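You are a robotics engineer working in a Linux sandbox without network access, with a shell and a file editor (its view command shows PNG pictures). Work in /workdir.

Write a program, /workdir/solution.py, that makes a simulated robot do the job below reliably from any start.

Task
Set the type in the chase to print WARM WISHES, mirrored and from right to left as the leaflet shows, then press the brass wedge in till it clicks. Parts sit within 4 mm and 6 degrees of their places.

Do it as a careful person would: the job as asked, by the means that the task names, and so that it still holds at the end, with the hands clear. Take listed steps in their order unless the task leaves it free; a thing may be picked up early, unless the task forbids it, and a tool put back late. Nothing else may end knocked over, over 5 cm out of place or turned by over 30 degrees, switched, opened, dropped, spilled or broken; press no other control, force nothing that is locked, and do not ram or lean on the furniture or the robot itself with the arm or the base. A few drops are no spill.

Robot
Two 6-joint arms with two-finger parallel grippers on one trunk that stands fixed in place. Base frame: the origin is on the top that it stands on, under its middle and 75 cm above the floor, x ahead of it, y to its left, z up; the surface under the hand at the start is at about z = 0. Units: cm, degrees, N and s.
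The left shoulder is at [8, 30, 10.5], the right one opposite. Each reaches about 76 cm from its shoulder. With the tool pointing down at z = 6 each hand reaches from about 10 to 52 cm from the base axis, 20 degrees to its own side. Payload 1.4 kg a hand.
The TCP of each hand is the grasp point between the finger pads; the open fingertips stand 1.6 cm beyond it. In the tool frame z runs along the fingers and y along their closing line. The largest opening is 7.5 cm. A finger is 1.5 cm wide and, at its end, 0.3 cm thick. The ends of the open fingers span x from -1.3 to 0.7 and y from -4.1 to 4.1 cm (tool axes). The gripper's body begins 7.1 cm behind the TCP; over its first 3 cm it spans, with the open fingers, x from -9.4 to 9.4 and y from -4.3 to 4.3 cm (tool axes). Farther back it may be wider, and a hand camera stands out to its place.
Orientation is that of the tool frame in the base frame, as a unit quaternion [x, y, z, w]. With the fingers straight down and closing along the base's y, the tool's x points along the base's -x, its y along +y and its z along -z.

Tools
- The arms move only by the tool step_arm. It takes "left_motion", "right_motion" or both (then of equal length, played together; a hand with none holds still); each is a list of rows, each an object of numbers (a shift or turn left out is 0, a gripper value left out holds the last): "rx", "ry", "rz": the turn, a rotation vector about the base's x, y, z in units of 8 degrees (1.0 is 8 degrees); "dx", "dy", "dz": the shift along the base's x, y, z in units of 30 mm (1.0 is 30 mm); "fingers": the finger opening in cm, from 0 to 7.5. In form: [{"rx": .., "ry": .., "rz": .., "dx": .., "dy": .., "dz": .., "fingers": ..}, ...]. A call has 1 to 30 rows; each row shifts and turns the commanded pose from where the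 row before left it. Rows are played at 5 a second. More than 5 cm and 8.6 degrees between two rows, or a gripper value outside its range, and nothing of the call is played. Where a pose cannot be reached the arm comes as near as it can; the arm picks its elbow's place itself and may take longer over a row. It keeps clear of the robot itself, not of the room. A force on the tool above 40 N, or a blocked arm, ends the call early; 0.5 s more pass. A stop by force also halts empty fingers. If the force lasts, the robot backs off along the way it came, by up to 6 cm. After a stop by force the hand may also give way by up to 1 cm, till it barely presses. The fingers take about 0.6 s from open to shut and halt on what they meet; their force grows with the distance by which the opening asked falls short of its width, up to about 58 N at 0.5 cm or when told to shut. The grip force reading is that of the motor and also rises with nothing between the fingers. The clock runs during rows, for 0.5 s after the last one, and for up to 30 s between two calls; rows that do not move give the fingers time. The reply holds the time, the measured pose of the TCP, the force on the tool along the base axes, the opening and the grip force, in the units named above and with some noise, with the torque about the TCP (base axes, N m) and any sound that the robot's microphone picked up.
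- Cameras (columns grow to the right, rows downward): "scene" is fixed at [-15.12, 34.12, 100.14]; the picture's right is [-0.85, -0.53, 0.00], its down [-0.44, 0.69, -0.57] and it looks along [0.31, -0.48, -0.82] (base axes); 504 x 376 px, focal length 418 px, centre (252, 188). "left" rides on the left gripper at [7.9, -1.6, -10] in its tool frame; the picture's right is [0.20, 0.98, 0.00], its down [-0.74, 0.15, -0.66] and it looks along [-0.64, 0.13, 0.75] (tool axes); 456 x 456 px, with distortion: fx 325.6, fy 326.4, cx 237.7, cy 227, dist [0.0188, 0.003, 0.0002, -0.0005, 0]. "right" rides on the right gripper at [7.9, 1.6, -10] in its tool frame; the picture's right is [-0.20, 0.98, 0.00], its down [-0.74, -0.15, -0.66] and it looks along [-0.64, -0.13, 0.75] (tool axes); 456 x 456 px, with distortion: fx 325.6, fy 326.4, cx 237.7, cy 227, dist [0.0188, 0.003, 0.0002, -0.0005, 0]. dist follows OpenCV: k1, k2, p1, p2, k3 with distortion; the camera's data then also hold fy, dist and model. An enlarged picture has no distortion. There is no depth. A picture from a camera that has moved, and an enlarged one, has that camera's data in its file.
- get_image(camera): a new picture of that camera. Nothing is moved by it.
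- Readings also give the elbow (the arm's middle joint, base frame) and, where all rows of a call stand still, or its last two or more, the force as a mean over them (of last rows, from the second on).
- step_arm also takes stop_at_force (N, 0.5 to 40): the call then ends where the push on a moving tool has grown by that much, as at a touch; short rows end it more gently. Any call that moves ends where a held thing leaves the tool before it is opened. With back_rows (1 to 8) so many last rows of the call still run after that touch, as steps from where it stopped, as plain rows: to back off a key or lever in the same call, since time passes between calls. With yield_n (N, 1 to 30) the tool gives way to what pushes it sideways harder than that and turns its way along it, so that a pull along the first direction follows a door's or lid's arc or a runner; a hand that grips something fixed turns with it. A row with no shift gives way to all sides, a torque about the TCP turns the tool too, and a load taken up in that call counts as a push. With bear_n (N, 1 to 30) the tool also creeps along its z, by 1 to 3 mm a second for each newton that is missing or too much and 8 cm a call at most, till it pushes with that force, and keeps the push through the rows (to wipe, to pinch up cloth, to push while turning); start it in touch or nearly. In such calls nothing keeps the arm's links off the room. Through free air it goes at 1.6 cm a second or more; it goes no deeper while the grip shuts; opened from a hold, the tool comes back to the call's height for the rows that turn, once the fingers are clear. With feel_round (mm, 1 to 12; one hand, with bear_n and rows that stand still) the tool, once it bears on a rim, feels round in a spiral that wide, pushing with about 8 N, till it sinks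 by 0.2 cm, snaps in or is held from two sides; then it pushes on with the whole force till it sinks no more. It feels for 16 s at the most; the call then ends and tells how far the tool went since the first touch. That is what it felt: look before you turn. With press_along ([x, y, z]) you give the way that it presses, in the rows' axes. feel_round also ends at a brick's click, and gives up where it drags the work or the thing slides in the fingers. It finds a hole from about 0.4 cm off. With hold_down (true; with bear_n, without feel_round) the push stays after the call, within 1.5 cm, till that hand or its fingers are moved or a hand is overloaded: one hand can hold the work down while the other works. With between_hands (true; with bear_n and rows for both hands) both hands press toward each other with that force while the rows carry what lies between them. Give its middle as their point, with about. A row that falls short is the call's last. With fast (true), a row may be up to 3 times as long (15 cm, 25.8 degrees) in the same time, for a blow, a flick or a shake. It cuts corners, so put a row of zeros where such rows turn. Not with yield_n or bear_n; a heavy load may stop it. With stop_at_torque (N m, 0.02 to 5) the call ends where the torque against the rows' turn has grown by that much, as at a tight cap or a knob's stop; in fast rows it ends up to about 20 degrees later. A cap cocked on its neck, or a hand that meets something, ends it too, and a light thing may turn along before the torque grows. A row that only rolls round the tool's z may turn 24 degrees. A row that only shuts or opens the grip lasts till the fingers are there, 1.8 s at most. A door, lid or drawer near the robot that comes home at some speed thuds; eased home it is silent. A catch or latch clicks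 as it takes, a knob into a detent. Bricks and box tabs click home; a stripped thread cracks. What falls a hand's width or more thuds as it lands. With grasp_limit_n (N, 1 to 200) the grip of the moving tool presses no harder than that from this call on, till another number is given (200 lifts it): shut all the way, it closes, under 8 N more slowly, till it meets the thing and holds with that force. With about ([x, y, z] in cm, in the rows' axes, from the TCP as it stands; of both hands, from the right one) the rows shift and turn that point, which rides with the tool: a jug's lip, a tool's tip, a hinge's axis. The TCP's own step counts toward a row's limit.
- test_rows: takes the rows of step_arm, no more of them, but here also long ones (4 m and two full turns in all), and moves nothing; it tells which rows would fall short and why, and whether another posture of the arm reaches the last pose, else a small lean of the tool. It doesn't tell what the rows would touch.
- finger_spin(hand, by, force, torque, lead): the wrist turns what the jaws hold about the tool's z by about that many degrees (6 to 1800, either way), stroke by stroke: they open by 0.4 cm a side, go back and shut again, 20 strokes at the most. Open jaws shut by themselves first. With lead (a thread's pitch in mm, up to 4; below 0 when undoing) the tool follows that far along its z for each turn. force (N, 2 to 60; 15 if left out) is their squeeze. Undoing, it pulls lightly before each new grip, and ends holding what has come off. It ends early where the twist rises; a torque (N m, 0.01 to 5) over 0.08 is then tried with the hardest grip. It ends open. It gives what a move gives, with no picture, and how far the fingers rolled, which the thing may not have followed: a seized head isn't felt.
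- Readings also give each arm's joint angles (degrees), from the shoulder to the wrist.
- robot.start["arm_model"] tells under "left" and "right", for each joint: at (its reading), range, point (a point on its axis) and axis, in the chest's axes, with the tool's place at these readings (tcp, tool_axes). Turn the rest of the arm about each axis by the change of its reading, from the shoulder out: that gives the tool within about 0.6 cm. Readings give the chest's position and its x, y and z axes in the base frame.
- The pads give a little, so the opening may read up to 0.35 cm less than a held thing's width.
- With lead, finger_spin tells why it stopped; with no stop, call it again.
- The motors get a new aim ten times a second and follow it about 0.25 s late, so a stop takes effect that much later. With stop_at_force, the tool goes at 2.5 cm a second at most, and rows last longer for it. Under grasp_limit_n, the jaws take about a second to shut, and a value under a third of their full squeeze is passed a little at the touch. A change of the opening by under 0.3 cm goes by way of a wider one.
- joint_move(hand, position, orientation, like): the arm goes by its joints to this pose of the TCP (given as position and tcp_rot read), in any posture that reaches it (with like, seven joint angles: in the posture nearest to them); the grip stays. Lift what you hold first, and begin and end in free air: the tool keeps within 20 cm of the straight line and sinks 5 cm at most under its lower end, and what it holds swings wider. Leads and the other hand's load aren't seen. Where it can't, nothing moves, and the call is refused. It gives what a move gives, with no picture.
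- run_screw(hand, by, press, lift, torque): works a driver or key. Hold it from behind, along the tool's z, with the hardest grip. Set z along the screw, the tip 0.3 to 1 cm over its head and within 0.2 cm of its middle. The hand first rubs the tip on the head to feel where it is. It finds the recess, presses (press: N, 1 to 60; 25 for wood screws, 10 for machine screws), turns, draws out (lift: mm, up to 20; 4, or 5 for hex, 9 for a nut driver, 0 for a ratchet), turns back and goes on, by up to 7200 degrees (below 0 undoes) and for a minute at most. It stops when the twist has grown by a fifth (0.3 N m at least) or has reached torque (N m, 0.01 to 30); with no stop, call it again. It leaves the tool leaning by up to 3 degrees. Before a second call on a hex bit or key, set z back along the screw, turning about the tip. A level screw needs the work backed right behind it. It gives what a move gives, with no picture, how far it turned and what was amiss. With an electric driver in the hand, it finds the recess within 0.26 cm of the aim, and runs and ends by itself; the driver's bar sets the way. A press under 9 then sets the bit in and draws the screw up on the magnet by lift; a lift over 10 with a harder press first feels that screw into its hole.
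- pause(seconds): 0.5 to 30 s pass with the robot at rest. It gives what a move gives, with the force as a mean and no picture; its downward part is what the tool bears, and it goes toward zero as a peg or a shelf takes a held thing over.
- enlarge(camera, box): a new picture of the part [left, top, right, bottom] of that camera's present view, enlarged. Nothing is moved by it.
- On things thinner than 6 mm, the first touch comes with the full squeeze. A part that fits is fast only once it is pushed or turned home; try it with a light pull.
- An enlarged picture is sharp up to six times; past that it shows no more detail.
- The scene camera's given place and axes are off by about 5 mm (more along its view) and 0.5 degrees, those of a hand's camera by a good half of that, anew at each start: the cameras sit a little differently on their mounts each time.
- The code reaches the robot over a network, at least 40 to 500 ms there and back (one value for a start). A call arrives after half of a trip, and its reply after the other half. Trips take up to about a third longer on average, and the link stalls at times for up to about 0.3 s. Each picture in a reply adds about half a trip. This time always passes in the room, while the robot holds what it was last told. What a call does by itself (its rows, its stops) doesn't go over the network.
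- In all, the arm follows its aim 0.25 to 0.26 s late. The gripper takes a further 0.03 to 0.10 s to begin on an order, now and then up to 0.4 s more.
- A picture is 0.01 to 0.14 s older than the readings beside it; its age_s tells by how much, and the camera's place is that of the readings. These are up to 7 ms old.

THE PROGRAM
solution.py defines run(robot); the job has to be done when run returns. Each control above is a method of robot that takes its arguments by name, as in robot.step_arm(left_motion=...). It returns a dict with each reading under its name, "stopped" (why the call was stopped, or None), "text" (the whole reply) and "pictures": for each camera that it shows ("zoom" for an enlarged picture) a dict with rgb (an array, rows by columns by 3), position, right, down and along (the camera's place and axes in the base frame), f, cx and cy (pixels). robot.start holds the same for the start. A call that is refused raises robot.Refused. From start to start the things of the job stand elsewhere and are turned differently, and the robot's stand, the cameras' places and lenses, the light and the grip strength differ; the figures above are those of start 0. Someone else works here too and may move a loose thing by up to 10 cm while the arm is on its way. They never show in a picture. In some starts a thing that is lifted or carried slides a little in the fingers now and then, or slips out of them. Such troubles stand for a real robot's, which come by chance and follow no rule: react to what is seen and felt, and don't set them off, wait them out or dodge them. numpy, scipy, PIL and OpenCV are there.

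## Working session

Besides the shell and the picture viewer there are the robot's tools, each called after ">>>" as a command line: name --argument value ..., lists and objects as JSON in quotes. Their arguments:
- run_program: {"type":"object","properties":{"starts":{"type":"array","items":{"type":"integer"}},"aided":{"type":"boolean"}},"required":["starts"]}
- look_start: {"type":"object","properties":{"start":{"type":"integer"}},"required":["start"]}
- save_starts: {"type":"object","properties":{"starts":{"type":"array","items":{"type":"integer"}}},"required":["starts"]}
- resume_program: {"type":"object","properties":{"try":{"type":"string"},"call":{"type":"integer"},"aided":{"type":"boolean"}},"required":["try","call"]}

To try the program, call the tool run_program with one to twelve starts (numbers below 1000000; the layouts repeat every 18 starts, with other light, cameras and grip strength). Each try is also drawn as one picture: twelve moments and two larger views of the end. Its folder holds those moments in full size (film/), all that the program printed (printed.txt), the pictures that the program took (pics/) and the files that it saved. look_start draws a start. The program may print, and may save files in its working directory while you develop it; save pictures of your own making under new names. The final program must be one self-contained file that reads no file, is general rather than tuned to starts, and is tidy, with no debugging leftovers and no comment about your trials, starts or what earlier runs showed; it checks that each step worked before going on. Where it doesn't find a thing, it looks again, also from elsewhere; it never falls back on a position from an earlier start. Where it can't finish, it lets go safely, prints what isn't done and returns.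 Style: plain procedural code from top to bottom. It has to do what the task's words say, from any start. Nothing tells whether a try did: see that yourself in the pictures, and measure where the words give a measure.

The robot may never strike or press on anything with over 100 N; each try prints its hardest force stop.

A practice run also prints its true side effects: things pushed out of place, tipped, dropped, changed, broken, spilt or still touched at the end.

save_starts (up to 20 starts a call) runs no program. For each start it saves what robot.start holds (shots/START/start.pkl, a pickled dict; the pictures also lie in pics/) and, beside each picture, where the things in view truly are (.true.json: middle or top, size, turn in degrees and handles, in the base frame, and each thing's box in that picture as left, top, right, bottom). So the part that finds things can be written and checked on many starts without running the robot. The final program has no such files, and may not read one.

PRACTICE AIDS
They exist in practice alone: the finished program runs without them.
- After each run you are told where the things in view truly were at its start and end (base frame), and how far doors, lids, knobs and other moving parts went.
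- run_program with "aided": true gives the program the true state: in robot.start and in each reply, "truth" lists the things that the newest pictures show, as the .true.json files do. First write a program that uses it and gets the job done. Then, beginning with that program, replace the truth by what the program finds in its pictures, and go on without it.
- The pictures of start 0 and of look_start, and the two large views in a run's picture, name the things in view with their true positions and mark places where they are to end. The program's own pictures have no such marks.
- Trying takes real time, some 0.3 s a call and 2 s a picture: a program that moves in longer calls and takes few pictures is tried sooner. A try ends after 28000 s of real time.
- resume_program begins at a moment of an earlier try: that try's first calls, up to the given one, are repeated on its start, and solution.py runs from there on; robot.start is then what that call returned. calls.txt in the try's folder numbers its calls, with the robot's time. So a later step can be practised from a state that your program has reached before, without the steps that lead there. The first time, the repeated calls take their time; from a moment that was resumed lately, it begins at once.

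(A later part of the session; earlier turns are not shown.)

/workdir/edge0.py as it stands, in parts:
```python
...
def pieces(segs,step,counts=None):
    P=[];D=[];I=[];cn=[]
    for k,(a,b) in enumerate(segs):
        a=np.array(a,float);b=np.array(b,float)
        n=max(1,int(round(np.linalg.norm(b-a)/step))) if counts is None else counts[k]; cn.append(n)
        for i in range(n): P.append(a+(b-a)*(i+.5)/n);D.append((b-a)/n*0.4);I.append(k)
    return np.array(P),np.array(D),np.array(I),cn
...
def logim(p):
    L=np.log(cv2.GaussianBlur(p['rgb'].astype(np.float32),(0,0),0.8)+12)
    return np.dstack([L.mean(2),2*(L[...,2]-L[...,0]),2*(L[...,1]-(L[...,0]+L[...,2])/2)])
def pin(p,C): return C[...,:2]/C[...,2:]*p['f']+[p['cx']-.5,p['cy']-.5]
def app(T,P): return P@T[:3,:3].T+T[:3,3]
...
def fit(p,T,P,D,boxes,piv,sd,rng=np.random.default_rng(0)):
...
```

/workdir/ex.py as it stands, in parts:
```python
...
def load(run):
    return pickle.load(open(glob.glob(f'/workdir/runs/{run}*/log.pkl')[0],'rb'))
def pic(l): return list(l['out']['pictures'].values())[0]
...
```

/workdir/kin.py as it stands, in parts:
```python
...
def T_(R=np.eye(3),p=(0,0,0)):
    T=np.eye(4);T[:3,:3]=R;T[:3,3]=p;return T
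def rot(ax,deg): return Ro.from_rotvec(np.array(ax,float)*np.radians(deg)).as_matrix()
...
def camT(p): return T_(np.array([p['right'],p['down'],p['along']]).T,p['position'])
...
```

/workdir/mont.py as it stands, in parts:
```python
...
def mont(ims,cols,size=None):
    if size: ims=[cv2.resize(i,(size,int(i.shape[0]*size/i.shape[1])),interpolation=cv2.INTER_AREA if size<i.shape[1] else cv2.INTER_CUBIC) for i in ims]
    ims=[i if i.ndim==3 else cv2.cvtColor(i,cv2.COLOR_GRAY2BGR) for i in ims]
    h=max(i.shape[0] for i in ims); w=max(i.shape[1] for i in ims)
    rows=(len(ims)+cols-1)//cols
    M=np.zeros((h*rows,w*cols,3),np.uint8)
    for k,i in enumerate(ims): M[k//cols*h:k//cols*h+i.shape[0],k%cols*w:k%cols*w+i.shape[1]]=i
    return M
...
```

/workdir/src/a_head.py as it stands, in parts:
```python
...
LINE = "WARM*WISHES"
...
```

```bash
cd /workdir && cat edge0.py ex.py lst.py mont.py
```

```text
from kin import *
def box_edges(lo,hi,step,skip=lambda a,b:False):
    out=[]
    for ax in range(3):
        u,v=(ax+1)%3,(ax+2)%3
        for su in (0,1):
            for sv in (0,1):
                a=np.array(lo,float);a[u]=(lo,hi)[su][u];a[v]=(lo,hi)[sv][v];b=a.copy();b[ax]=hi[ax]
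                if not skip(a,b): out.append((a,b))
    return out
def pieces(segs,step,counts=None):
    P=[];D=[];I=[];cn=[]
    for k,(a,b) in enumerate(segs):
        a=np.array(a,float);b=np.array(b,float)
        n=max(1,int(round(np.linalg.norm(b-a)/step))) if counts is None else counts[k]; cn.append(n)
        for i in range(n): P.append(a+(b-a)*(i+.5)/n);D.append((b-a)/n*0.4);I.append(k)
    return np.array(P),np.array(D),np.array(I),cn
def blocked(P,eye,boxes):
    d=eye-P; hit=np.zeros(len(P),bool)
    for lo,hi in boxes:
        with np.errstate(all='ignore'):
            t1=(np.array(lo)+.02-P)/d;t2=(np.array(hi)-.02-P)/d
        tn=np.minimum(t1,t2).max(1);tf=np.maximum(t1,t2).min(1)
        hit|=(tn<tf)&(tf>0)&(tn<1)
    return hit
G0=dict(pl=12.85,pw=4.0,pt=0.6,ol=12.25,ow=2.6,il=11.05,iw=1.4,h=1.8,bx=11.65,bw=0.35,bl=0.95,y0=0.0)
def chase_model(g):
    pl,pw,pt,ol,ow,il,iw,h,y0=[g[k] for k in 'pl pw pt ol ow il iw h y0'.split()]
    def rect(x0,x1,ya,yb,z): c=[(x0,ya,z),(x1,ya,z),(x1,yb,z),(x0,yb,z)];return [(c[i],c[(i+1)%4]) for i in range(4)]
    segs=rect(-pl,pl,-pw,pw,pt)+rect(-ol,ol,y0-ow,y0+ow,h)+rect(-il,il,y0-iw,y0+iw,h)+rect(-ol,ol,y0-ow,y0+ow,pt)+rect(-il,il,y0-iw,y0+iw,pt)+rect(-g['bx']-g['bw'],-g['bx']+g['bw'],y0-g['bl'],y0+g['bl'],h)
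    boxes=[((-pl,-pw,0),(pl,pw,pt)),((-ol,y0-ow,0),(ol,y0-iw,h)),((-ol,y0+iw,0),(ol,y0+ow,h)),((-ol,y0-ow,0),(-il,y0+ow,h)),((il,y0-ow,0),(ol,y0+ow,h))]
    return segs,boxes
def finger_mask(p,Tt,w,grow=0.35):
    m=np.zeros(p['rgb'].shape[:2],np.uint8)
    for s in (-1,1):
        pts=[(x,s*(w/2+y),z) for x,z,t in [(.7+grow,1.6+grow,.3),(-.3-grow,1.6+grow,.3),(.7+grow,-5.5,2.6),(-7,-5.5,2.6)] for y in (-grow,t+grow)]
        uv=proj(p,np.array(pts)@Tt[:3,:3].T+Tt[:3,3]); cv2.fillConvexPoly(m,cv2.convexHull(uv.astype(np.int32)),1)
    pts=[(x,y,z) for x in (1.2,-9.4) for y in (-6.5,6.5) for z in (-5.2,-8)]
    uv=proj(p,np.array(pts)@Tt[:3,:3].T+Tt[:3,3]); cv2.fillConvexPoly(m,cv2.convexHull(uv.astype(np.int32)),1)
    return m
def logim(p):
    L=np.log(cv2.GaussianBlur(p['rgb'].astype(np.float32),(0,0),0.8)+12)
    return np.dstack([L.mean(2),2*(L[...,2]-L[...,0]),2*(L[...,1]-(L[...,0]+L[...,2])/2)])
def pin(p,C): return C[...,:2]/C[...,2:]*p['f']+[p['cx']-.5,p['cy']-.5]
def app(T,P): return P@T[:3,:3].T+T[:3,3]
def profiles(p,T,P,D,boxes,R):
    eye=np.linalg.inv(T)[:3,3]; C=app(T,P); u=pin(p,C); d=pin(p,app(T,P+D))-u
    n=np.c_[-d[:,1],d[:,0]]; n/=np.linalg.norm(n,axis=1,keepdims=True)+1e-9
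    H,W=p['mask'].shape
    ok=~blocked(P,eye,boxes)&(C[:,2]>3)&(u>3).all(1)&(u<[W-4,H-4]).all(1)
    t=np.arange(-R-1,R+2); s=np.linspace(-1,1,7)
    g=(u[:,None,None]+t[None,:,None,None]*n[:,None,None]+s[None,None,:,None]*d[:,None,None]).astype(np.float32).reshape(len(P),-1,2)
    v=cv2.remap(p['L'],g,None,cv2.INTER_LINEAR,borderMode=cv2.BORDER_REPLICATE).reshape(len(P),len(t),7,3).mean(2)
    m=cv2.remap(p['mask'],g,None,cv2.INTER_NEAREST,borderValue=1).reshape(len(P),len(t),7).max(2)
    e=np.linalg.norm(v[:,2:]-v[:,:-2],axis=2)/2*(1-m[:,1:-1]); ok&=m[:,R+1]==0
    return ok,C,u,n,e
def peaks(e,K=10):
    a,b,c=e[:,:-2],e[:,1:-1],e[:,2:]
    s=np.where((b>a)&(b>=c)&(a>0)&(c>0),b,0); i=np.argsort(-s,1)[:,:K]; g=lambda x:np.take_along_axis(x,i,1)
    t=i+1-(e.shape[1]-1)/2+np.clip((g(a)-g(c))/(2*(g(a)-2*g(b)+g(c))-1e-9),-.5,.5)
    s=g(s); return t,s**2/(s**2+0.02**2)
def jac(p,C,n,piv):
    f=p['f']; g=np.c_[n*f/C[:,2:],-(n*C[:,:2]).sum(1)*f/C[:,2]**2]
    return np.c_[g,np.cross(C-piv,g)]
def step(T,d,piv):
    R=Ro.from_rotvec(d[3:]).as_matrix(); return T_(R,piv-R@piv+d[:3])@T
def fit(p,T,P,D,boxes,piv,sd,rng=np.random.default_rng(0)):
    sd=np.array(sd,float)
    for it,(k,ns) in enumerate([(1,6000),(.4,3000),(.15,1000),(.05,200)]):
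        ok,C,u,n,e=profiles(p,T,P,D,boxes,4); Jm=jac(p,C,n,piv)[ok]*sd*k
        sp=np.sqrt((Jm**2).sum(1)); R=int(np.clip(2.5*np.median(sp),6,120))
        ok,C,u,n,e=profiles(p,T,P,D,boxes,R); Jm=jac(p,C,n,piv)[ok]*sd*k; t,s=peaks(e[ok],14)
        sig=max(1.5,np.median(sp)/7); grid=np.arange(-R,R+1)
        tab=(s[:,None]*np.exp(-(grid[None,:,None]-t[:,None])**2/2/sig**2)).max(2); tab[:,[0,-1]]=0
        X=rng.normal(size=(ns,6)); X[0]=0
        sc=tab[np.arange(len(t)),np.clip(np.rint(X@Jm.T).astype(int)+R,0,2*R)].sum(1)-.3*(X**2).sum(1)
        X=X[np.argsort(-sc)[:60]]
        for sg in np.geomspace(sig*1.3,1.2,12):
            r=t[None]-(X@Jm.T)[:,:,None]; w=s*np.exp(-r**2/2/sg**2); j=w.argmax(2)[...,None]
            w=np.take_along_axis(w,j,2)[...,0]; r=np.take_along_axis(r,j,2)[...,0]
            A=np.einsum('hi,ia,ib->hab',w,Jm,Jm)/sg**2+np.eye(6)*.6; X=X+np.linalg.solve(A,((w*r)@Jm/sg**2-.6*X)[...,None])[...,0]
        b=np.argmax(w.sum(1)-.3*(X**2).sum(1)); T=step(T,X[b]*sd*k,piv)
    return T,w[b].mean(),ok.sum()
def draw(p,T,P,D,boxes,z=1):
    im=cv2.resize(p['rgb'][:,:,::-1],None,fx=z,fy=z,interpolation=cv2.INTER_CUBIC); ok=profiles(p,T,P,D,boxes,2)[0]
    for a,b in zip(pin(p,app(T,P-D*.5))[ok],pin(p,app(T,P+D*.5))[ok]): cv2.line(im,tuple(np.rint(((a+.5)*z-.5)*16).astype(int)),tuple(np.rint(((b+.5)*z-.5)*16).astype(int)),(0,255,0),1,cv2.LINE_AA,4)
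    return im
import pickle,sys,cv2,glob
from mont import mont
def load(run):
    return pickle.load(open(glob.glob(f'/workdir/runs/{run}*/log.pkl')[0],'rb'))
def pic(l): return list(l['out']['pictures'].values())[0]
if __name__=='__main__':
    L=[l for l in load(sys.argv[1])['log'] if l['out'].get('pictures')]; idx=eval(sys.argv[2])
    L=[l for l in L if l['n'] in idx]
    ims=[pic(l)['rgb'][:,:,::-1].copy() for l in L]
    for l,m in zip(L,ims): cv2.putText(m,str(l['n']),(3,24),0,0.9,(0,255,255),2)
    cv2.imwrite('pics/a.png',mont(ims,int(sys.argv[3]),int(sys.argv[4]) if len(sys.argv)>4 else None))
import json,pickle,numpy as np,cv2
ims=[]
for s in range(18):
    t=json.load(open(f'shots/{s}/pics/000_scene.true.json'))['things']
    d=pickle.load(open(f'shots/{s}/start.pkl','rb'))
    p=d['pictures']['scene']
    print('---',s,p['position'],p['along'],p['f'],p['rgb'].shape, d['pictures']['right']['f'], d['pictures']['right']['rgb'].shape)
    print('; '.join(f"{x['name'].replace('letter ','').replace(' block','')} {x['centre']} {x['yaw']:.0f}{'' if 'box' in x else ' NOBOX'}{' T%d'%x['tilt'] if x['tilt'] else ''}" for x in t))
    print(t[0]['size'])
    ims.append(p['rgb'])
for k in range(3):
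    a=ims[6*k:6*k+6]
    m=np.vstack([np.hstack(a[:3]),np.hstack(a[3:])])
    cv2.imwrite(f'pics/m{k}.png',m[:,:,::-1])
import sys,cv2,numpy as np
def mont(ims,cols,size=None):
    if size: ims=[cv2.resize(i,(size,int(i.shape[0]*size/i.shape[1])),interpolation=cv2.INTER_AREA if size<i.shape[1] else cv2.INTER_CUBIC) for i in ims]
    ims=[i if i.ndim==3 else cv2.cvtColor(i,cv2.COLOR_GRAY2BGR) for i in ims]
    h=max(i.shape[0] for i in ims); w=max(i.shape[1] for i in ims)
    rows=(len(ims)+cols-1)//cols
    M=np.zeros((h*rows,w*cols,3),np.uint8)
    for k,i in enumerate(ims): M[k//cols*h:k//cols*h+i.shape[0],k%cols*w:k%cols*w+i.shape[1]]=i
    return M
if __name__=='__main__':
    out,cols=sys.argv[1],sys.argv[2]
    size=None
    if 'x' in cols: cols,size=cols.split('x'); size=int(size)
    cv2.imwrite(out,mont([cv2.imread(f) for f in sys.argv[3:]],int(cols),size))
```

View /workdir/start0/pics/000_scene.png

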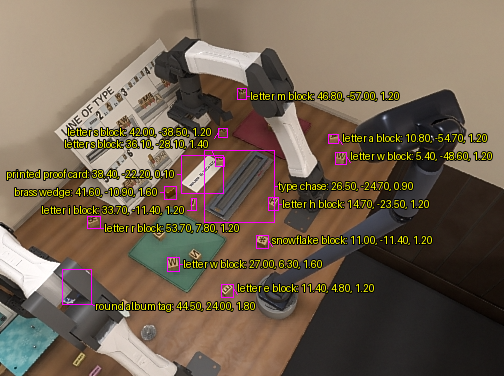

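```bash
cd /workdir && python ex.py 008_start0 "[6,9,31,34,37,40]" 3 400 && cat shots/0/pics/000_scene.true.json | head -c 3500; ls runs runs/008_start0; cat t4.py
```

```text
{"time_s": 0.0, "things": [{"name": "type chase", "centre": [26.5, -24.7, 0.9], "size": [25.7, 8.0, 1.8], "yaw": -90.0, "tilt": 0, "foot_top_z": [0.0, 1.8], "box": [204, 150, 274, 222]}, {"name": "letter w block", "centre": [27.0, 6.3, 1.6], "size": [2.5, 2.6, 2.3], "yaw": -135.0, "tilt": 0, "foot_top_z": [0.4, 2.7], "box": [167, 257, 179, 271]}, {"name": "letter a block", "centre": [10.8, -54.7, 1.2], "size": [2.0, 2.6, 2.3], "yaw": 125.0, "tilt": 0, "foot_top_z": [0.0, 2.3], "box": [328, 134, 338, 143]}, {"name": "letter r block", "centre": [53.7, 7.8, 1.2], "size": [1.7, 2.6, 2.3], "yaw": -31.0, "tilt": 0, "foot_top_z": [0.0, 2.3], "box": [87, 216, 100, 228]}, {"name": "letter m block", "centre": [46.8, -57.0, 1.2], "size": [2.3, 2.6, 2.3], "yaw": -127.0, "tilt": 0, "foot_top_z": [0.0, 2.3], "box": [237, 88, 246, 99]}, {"name": "snowflake block", "centre": [11.0, -11.4, 1.2], "size": [2.2, 2.6, 2.3], "yaw": -83.0, "tilt": 0, "foot_top_z": [0.0, 2.3], "box": [256, 235, 268, 248]}, {"name": "letter w block", "centre": [5.4, -48.6, 1.2], "size": [2.5, 2.6, 2.3], "yaw": -167.0, "tilt": 0, "foot_top_z": [0.0, 2.3], "box": [335, 152, 346, 164]}, {"name": "letter i block", "centre": [33.7, -11.4, 1.2], "size": [1.0, 2.6, 2.3], "yaw": -154.0, "tilt": 0, "foot_top_z": [0.0, 2.3], "box": [191, 198, 196, 210]}, {"name": "letter s block", "centre": [36.1, -28.1, 1.4], "size": [1.5, 2.6, 2.3], "yaw": 129.0, "tilt": 0, "foot_top_z": [0.2, 2.5], "box": [215, 157, 224, 166]}, {"name": "letter h block", "centre": [14.7, -23.5, 1.2], "size": [1.8, 2.6, 2.3], "yaw": -175.0, "tilt": 0, "foot_top_z": [0.0, 2.3], "box":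 [268, 197, 278, 210]}, {"name": "letter e block", "centre": [11.4, 4.8, 1.2], "size": [1.4, 2.6, 2.3], "yaw": 168.0, "tilt": 0, "foot_top_z": [0.0, 2.3], "box": [221, 284, 233, 297]}, {"name": "letter s block", "centre": [42.0, -38.5, 1.2], "size": [1.5, 2.6, 2.3], "yaw": -62.0, "tilt": 0, "foot_top_z": [0.0, 2.3], "box": [218, 128, 227, 137]}, {"name": "brass wedge", "centre": [41.6, -10.9, 1.6], "size": [1.4, 2.6, 3.2], "yaw": -18.0, "tilt": 0, "foot_top_z": [0.0, 3.2], "box": [164, 186, 176, 199]}, {"name": "round album tag", "centre": [44.5, 24.0, 1.8], "size": [9.2, 9.2, 0.8], "yaw": -86.0, "tilt": 0, "foot_top_z": [1.4, 2.2], "box": [62, 269, 91, 304]}, {"name": "snowflake stud", "centre": [32.8, 29.5, 0.4], "size": [2.0, 2.0, 0.8], "yaw": -90.0, "tilt": 0, "foot_top_z": [0.0, 0.9]}, {"name": "printed proof card", "centre": [38.4, -22.2, 0.1], "size": [13.0, 6.0, 0.2], "yaw": -93.0, "tilt": 0, "foot_top_z": [0.0, 0.2], "box": [181, 155, 223, 193]}]}runs:
002_start1
003_start3
004_start3
005_start3
006_start7
007_start3
008_start0
008_start9

runs/008_start0:
calls.txt
film
film.png
log.pkl
pics
printed.txt
solution.py
from edge0 import *
from ex import load
from mont import mont
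L=load('007')['log']
Wd=dict(W=2.5,A=2.0,R=1.7,M=2.3,I=1.0,S=1.5,H=1.8,E=1.4,O=1.9,N=1.8,T=1.6)
ims=[];out={}
for i in [1,3,17,19,25,27,33,35,41,43,53,57,63,65,71,73,79,81,87,15,13,9]:
    l=L[i];p=l['pic'];n,x,y,z,yaw,_=l['tag']; p['L']=logim(p); p['mask']=np.zeros((456,456),np.uint8)
    Tc=camT(p); k=50; X,Y=np.meshgrid(np.arange(-4,4,1/k),np.arange(4,-4,-1/k)); To=T_(rot([0,0,1],yaw),[x,y,z])
    uv=pin(p,app(np.linalg.inv(Tc)@To,np.dstack([X,Y,0*X+2.1]))).astype(np.float32)
    im=cv2.remap(p['rgb'][:,:,::-1],uv,None,cv2.INTER_LINEAR)
    R=np.log(cv2.GaussianBlur(im[...,2].astype(np.float32),(0,0),1.5)+8); bh=cv2.morphologyEx(R,cv2.MORPH_BLACKHAT,cv2.getStructuringElement(2,(35,35)))
    c=cv2.GaussianBlur(np.minimum(bh,.5)*(cv2.erode(im.max(2),np.ones((25,25)))>0),(0,0),30); r,cc=np.unravel_index(c.argmax(),c.shape)
    To=To@T_(p=[X[r,cc],Y[r,cc],0]); w=Wd[n]
    best=None
    for a in (-8,-4,0,4,8):
        cs=[(-w/2,-1.3,2.1),(w/2,-1.3,2.1),(w/2,1.3,2.1),(-w/2,1.3,2.1)]; P,D,I,_=pieces([(cs[j],cs[(j+1)%4]) for j in range(4)],.3)
        T0=np.linalg.inv(Tc)@To@T_(rot([0,0,1],a)); T,q,_=fit(p,T0,P,D,[],app(T0,np.array([0,0,2.1])),[.25,.25,.6,.003,.003,.04])
        if best is None or q>best[1]: best=T,q
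    T,q=best; k=100; X,Y=np.meshgrid((np.arange(300)-149.5)/k,(149.5-np.arange(300))/k)
    im=cv2.remap(p['rgb'][:,:,::-1],pin(p,app(T,np.dstack([X,Y,0*X+2.1]))).astype(np.float32),None,cv2.INTER_LINEAR)
    out[i]=T
    for c in cs: cv2.circle(im,(int(150+c[0]*k),int(150-c[1]*k)),2,(0,255,0),-1)
    cv2.putText(im,f'{i} {q:.2f}',(3,14),0,0.5,(0,255,255),1); ims.append(im)
cv2.imwrite('pics/a.png',mont(ims,6,260)); pickle.dump(out,open('t4.pkl','wb'))
```

View /workdir/pics/a.png

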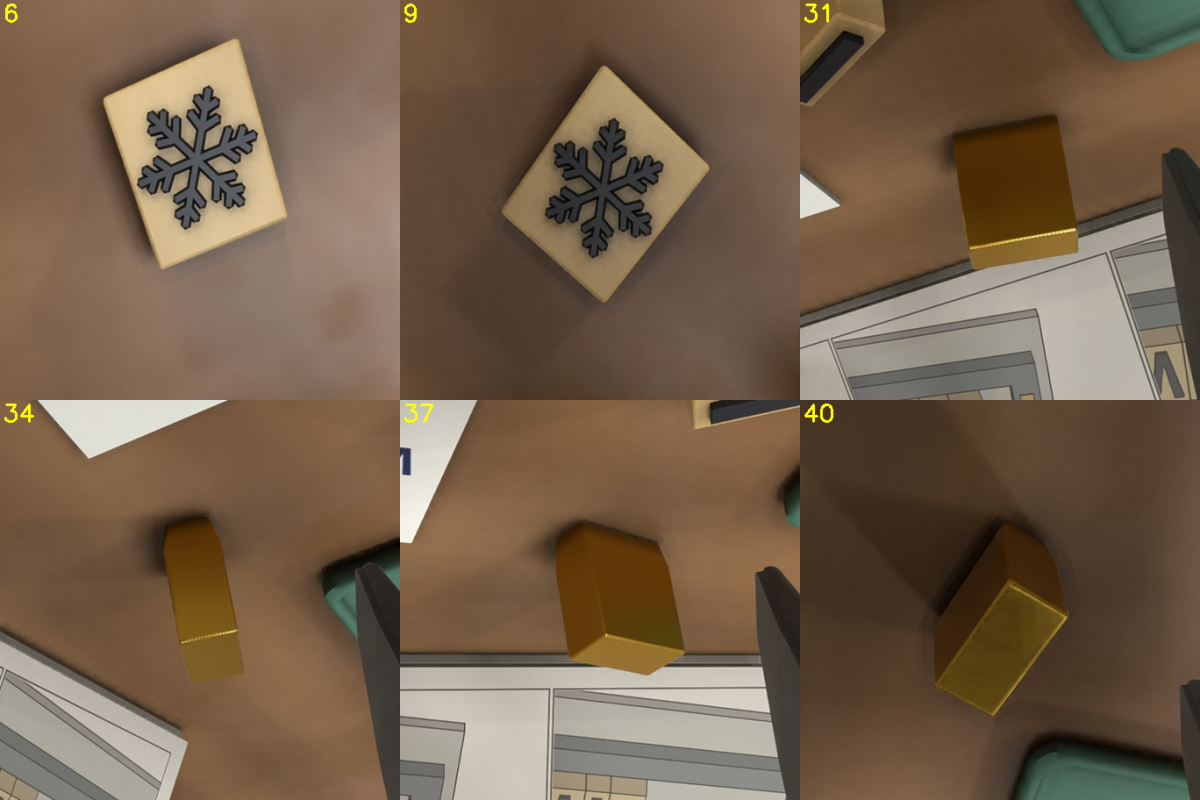

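```bash
cd /workdir && python mont.py pics/a.png 5x400 $(for i in $(seq 0 17); do echo shots/$i/pics/000_scene.png; done) && python - <<'E'
import pickle,numpy as np
for s in range(18):
    d=pickle.load(open(f'shots/{s}/start.pkl','rb'));p=d['pictures']['scene']
    print(s,np.round(p['position']),np.round(p['along'],2),round(p['f']),p['rgb'].shape,d['pictures']['right']['rgb'].shape,round(d['pictures']['right']['f']),d['right_position'],d['left_position'])
print(d.keys(), p.keys(), d['pictures']['right'].keys())
E
```

```text
0 [-15.  34. 100.] [ 0.31 -0.48 -0.82] 418 (376, 504, 3) (456, 456, 3) 326 [39.71, -29.67, 11.77] [39.68, 29.66, 10.98]
1 [ 4. 42. 90.] [ 0.25 -0.59 -0.77] 419 (376, 504, 3) (456, 456, 3) 326 [39.69, -29.73, 11.87] [39.83, 29.64, 10.83]
2 [-13. -41. 137.] [ 0.3   0.14 -0.94] 516 (376, 504, 3) (456, 456, 3) 326 [39.73, -29.66, 11.82] [39.65, 29.64, 11.05]
3 [-28.  35.  81.] [ 0.55 -0.42 -0.72] 507 (376, 504, 3) (456, 456, 3) 326 [39.76, -29.69, 11.76] [39.83, 29.68, 11.03]
4 [-16.  63. 116.] [ 0.35 -0.5  -0.8 ] 516 (376, 504, 3) (456, 456, 3) 326 [39.43, -29.67, 12.22] [39.79, 29.67, 11.87]
5 [-31.  53. 125.] [ 0.28 -0.55 -0.79] 516 (376, 504, 3) (456, 456, 3) 326 [39.66, -29.66, 11.86] [39.58, 29.68, 11.33]
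6 [-10.  45.  92.] [ 0.37 -0.42 -0.83] 516 (376, 504, 3) (456, 456, 3) 326 [39.54, -29.69, 12.03] [39.6, 29.68, 11.22]
7 [-29.  43.  70.] [ 0.6  -0.52 -0.6 ] 481 (376, 504, 3) (456, 456, 3) 326 [39.78, -29.74, 11.73] [39.72, 29.69, 10.98]
8 [-5. 43. 88.] [ 0.22 -0.55 -0.8 ] 431 (376, 504, 3) (456, 456, 3) 326 [39.68, -29.67, 11.8] [39.29, 29.67, 10.98]
9 [-10.  -3.  62.] [ 0.39 -0.18 -0.9 ] 201 (376, 504, 3) (456, 456, 3) 326 [39.72, -29.69, 11.84] [39.65, 29.65, 11.02]
10 [-43.  63. 107.] [ 0.52 -0.5  -0.7 ] 516 (376, 504, 3) (456, 456, 3) 326 [39.76, -29.66, 11.89] [39.46, 29.68, 11.29]
11 [-16. -28. 139.] [ 0.27  0.06 -0.96] 516 (376, 504, 3) (456, 456, 3) 326 [39.79, -29.65, 11.72] [39.9, 29.66, 10.63]
12 [-20.  69. 115.] [ 0.34 -0.52 -0.78] 516 (376, 504, 3) (456, 456, 3) 326 [39.69, -29.66, 11.91] [39.72, 29.63, 11.03]
13 [-25. -74.  94.] [ 0.47  0.41 -0.78] 486 (376, 504, 3) (456, 456, 3) 326 [39.72, -29.66, 11.81] [39.84, 29.63, 11.62]
14 [-23.  38.  91.] [ 0.45 -0.42 -0.79] 500 (376, 504, 3) (456, 456, 3) 326 [39.41, -29.71, 12.11] [39.75, 29.66, 11.27]
15 [-18.  13. 130.] [ 0.38 -0.19 -0.9 ] 516 (376, 504, 3) (456, 456, 3) 326 [39.79, -29.71, 11.76] [39.73, 29.61, 10.94]
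16 [-3. 51. 80.] [ 0.25 -0.6  -0.76] 487 (376, 504, 3) (456, 456, 3) 326 [39.75, -29.67, 11.76] [39.76, 29.63, 10.92]
17 [  5. -10. 103.] [ 0.2   0.07 -0.98] 454 (376, 504, 3) (456, 456, 3) 326 [39.86, -29.64, 11.77] [39.77, 29.71, 10.97]
dict_keys(['stopped', 'text', 'clock', 'left_position', 'left_tcp_rot', 'left_ft_force', 'left_torque', 'left_gripper_width', 'left_grasp_force', 'left_joint angles', 'left_elbow', 'right_position', 'right_tcp_rot', 'right_ft_force', 'right_torque', 'right_gripper_width', 'right_grasp_force', 'right_joint angles', 'right_elbow', 'chest position', 'chest axes', 'pictures', 'arm_model']) dict_keys(['position', 'right', 'down', 'along', 'f', 'cx', 'cy', 'age_s', 'rgb']) dict_keys(['position', 'right', 'down', 'along', 'f', 'cx', 'cy', 'fy', 'dist', 'model', 'age_s', 'rgb'])
```

View /workdir/pics/a.png

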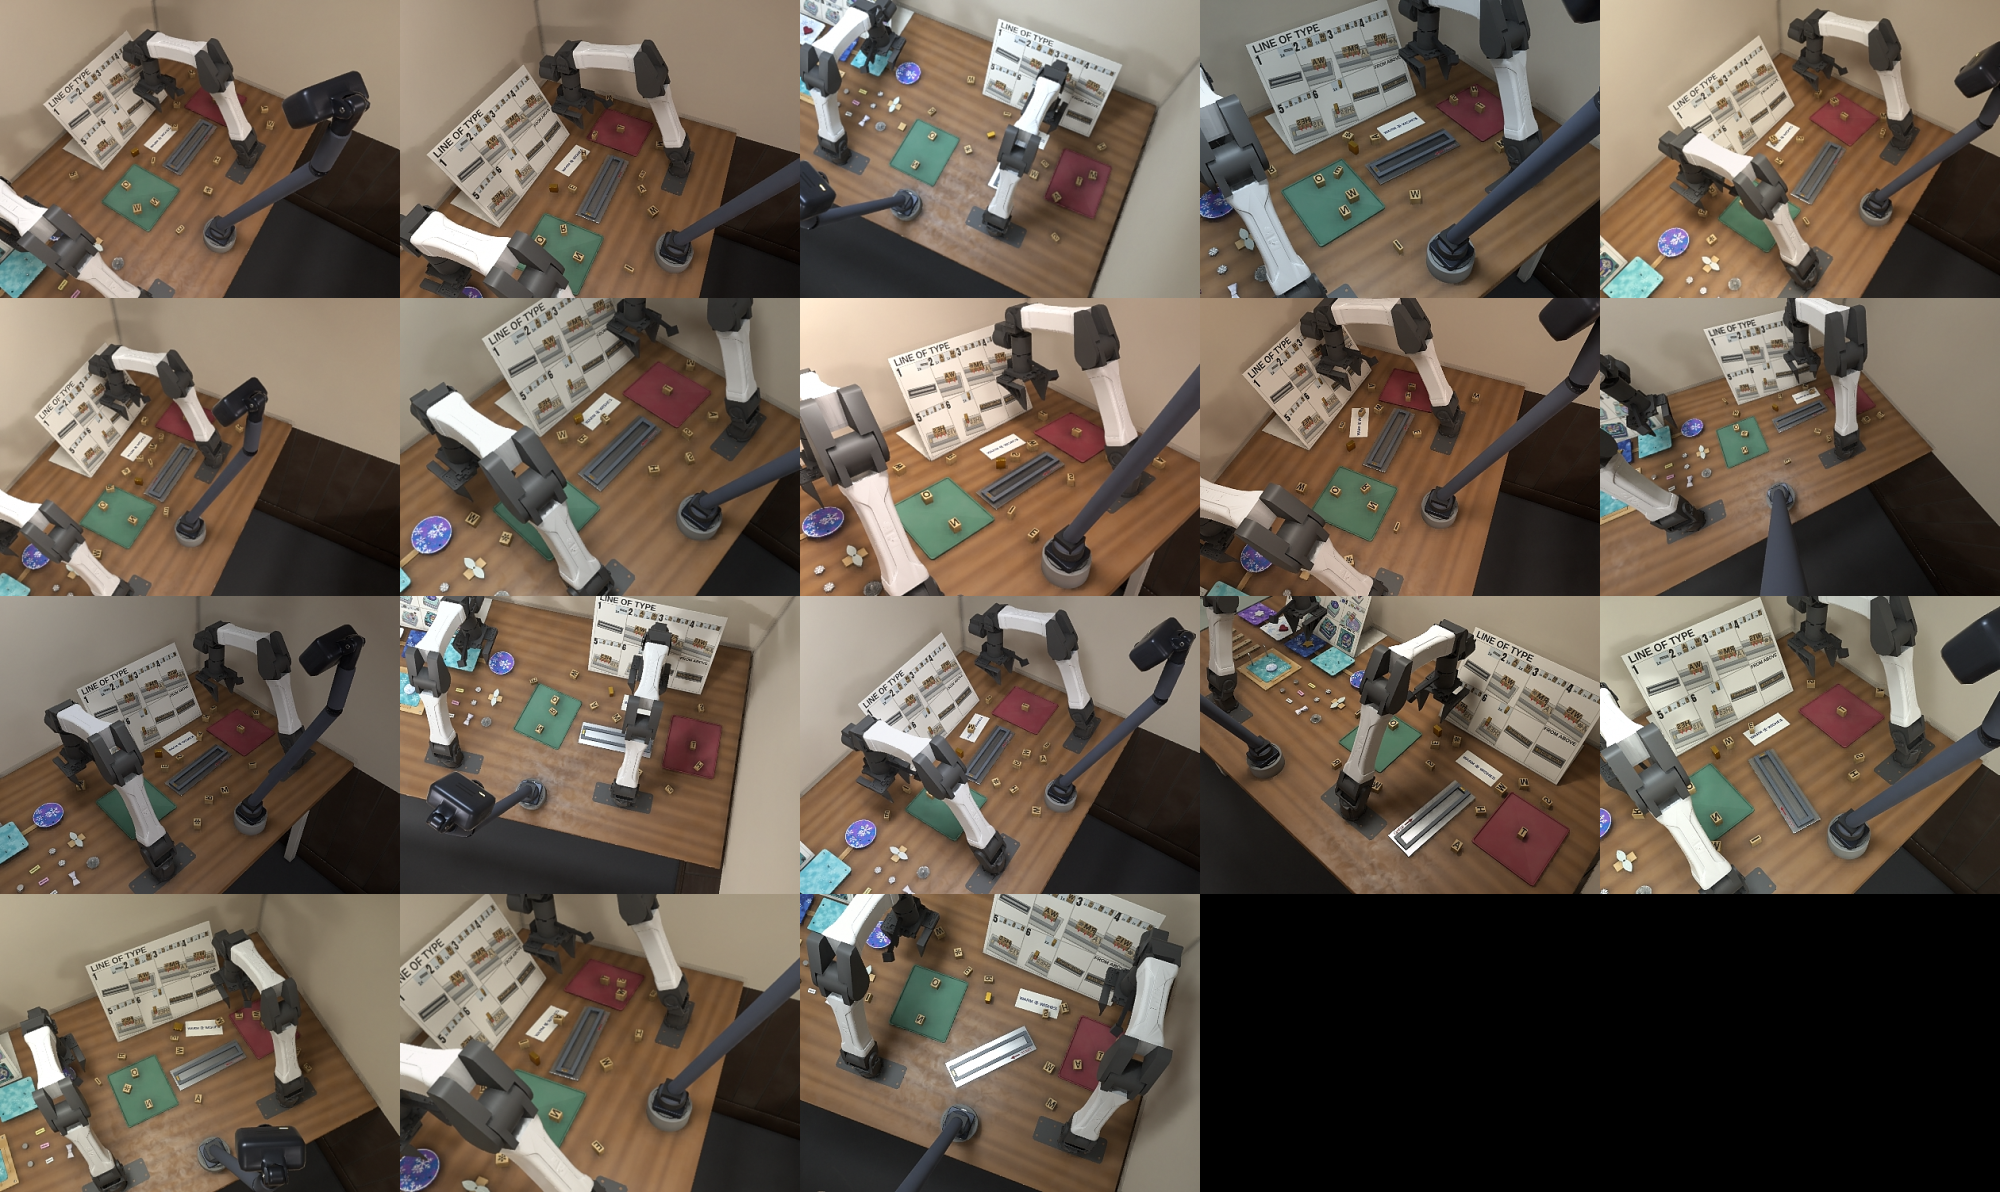

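```bash
cd /workdir
cat > t6.py <<'E'
from edge0 import *
from ex import load,pic
from mont import mont
ims=[]
for run,n in (('008_start0',6),('008_start0',9),('008_start9',6)):
    l=[l for l in load(run)['log'] if l['n']==n][0]; p=pic(l); name,c,yaw=l['tag']
    p['L']=logim(p); p['mask']=np.zeros((456,456),np.uint8); Tc=camT(p)
    R=np.log(cv2.GaussianBlur(p['rgb'][...,0].astype(np.float32),(0,0),1.5)+8); bh=cv2.morphologyEx(R,cv2.MORPH_BLACKHAT,cv2.getStructuringElement(2,(35,35)))
    cc=cv2.GaussianBlur(np.minimum(bh,.5),(0,0),30); r,k=np.unravel_index(cc.argmax(),cc.shape)
    ray=Tc[:3,:3]@[(k-p['cx'])/p['f'],(r-p['cy'])/p['f'],1]; P0=Tc[:3,3]+ray*(2.2-Tc[2,3])/ray[2]
    w=2.2;best=None
    for a in (-8,-4,0,4,8):
        cs=[(-w/2,-1.3,2.15),(w/2,-1.3,2.15),(w/2,1.3,2.15),(-w/2,1.3,2.15)]; P,D,I,_=pieces([(cs[j],cs[(j+1)%4]) for j in range(4)],.3)
        T0=np.linalg.inv(Tc)@T_(rot([0,0,1],yaw+a),[P0[0],P0[1],0]); T,q,_=fit(p,T0,P,D,[],app(T0,np.array([0,0,2.1])),[.15,.15,.6,.003,.003,.04])
        if best is None or q>best[1]: best=T,q
    T,q=best; k=200; X,Y=np.meshgrid((np.arange(560)-279.5)/k,(279.5-np.arange(560))/k)
    im=cv2.remap(p['rgb'][:,:,::-1],pin(p,app(T,np.dstack([X,Y,0*X+2.3]))).astype(np.float32),None,cv2.INTER_CUBIC)
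    for g in range(-10,11,2):
        for h in range(-10,11,2): cv2.circle(im,(280+g*20,280-h*20),1,(0,255,0) if g*h else (0,0,255),-1)
    ims.append(im); print(q, np.linalg.inv(T)[:3,3])
cv2.imwrite('pics/a.png',mont(ims,3))
E
python t6.py
```

```text
0.9875493455142058 [-0.22  0.64 20.16]
0.9896307205271488 [-0.36 -0.38 20.04]
0.9741889611633288 [-0.75 -0.03 19.34]
```

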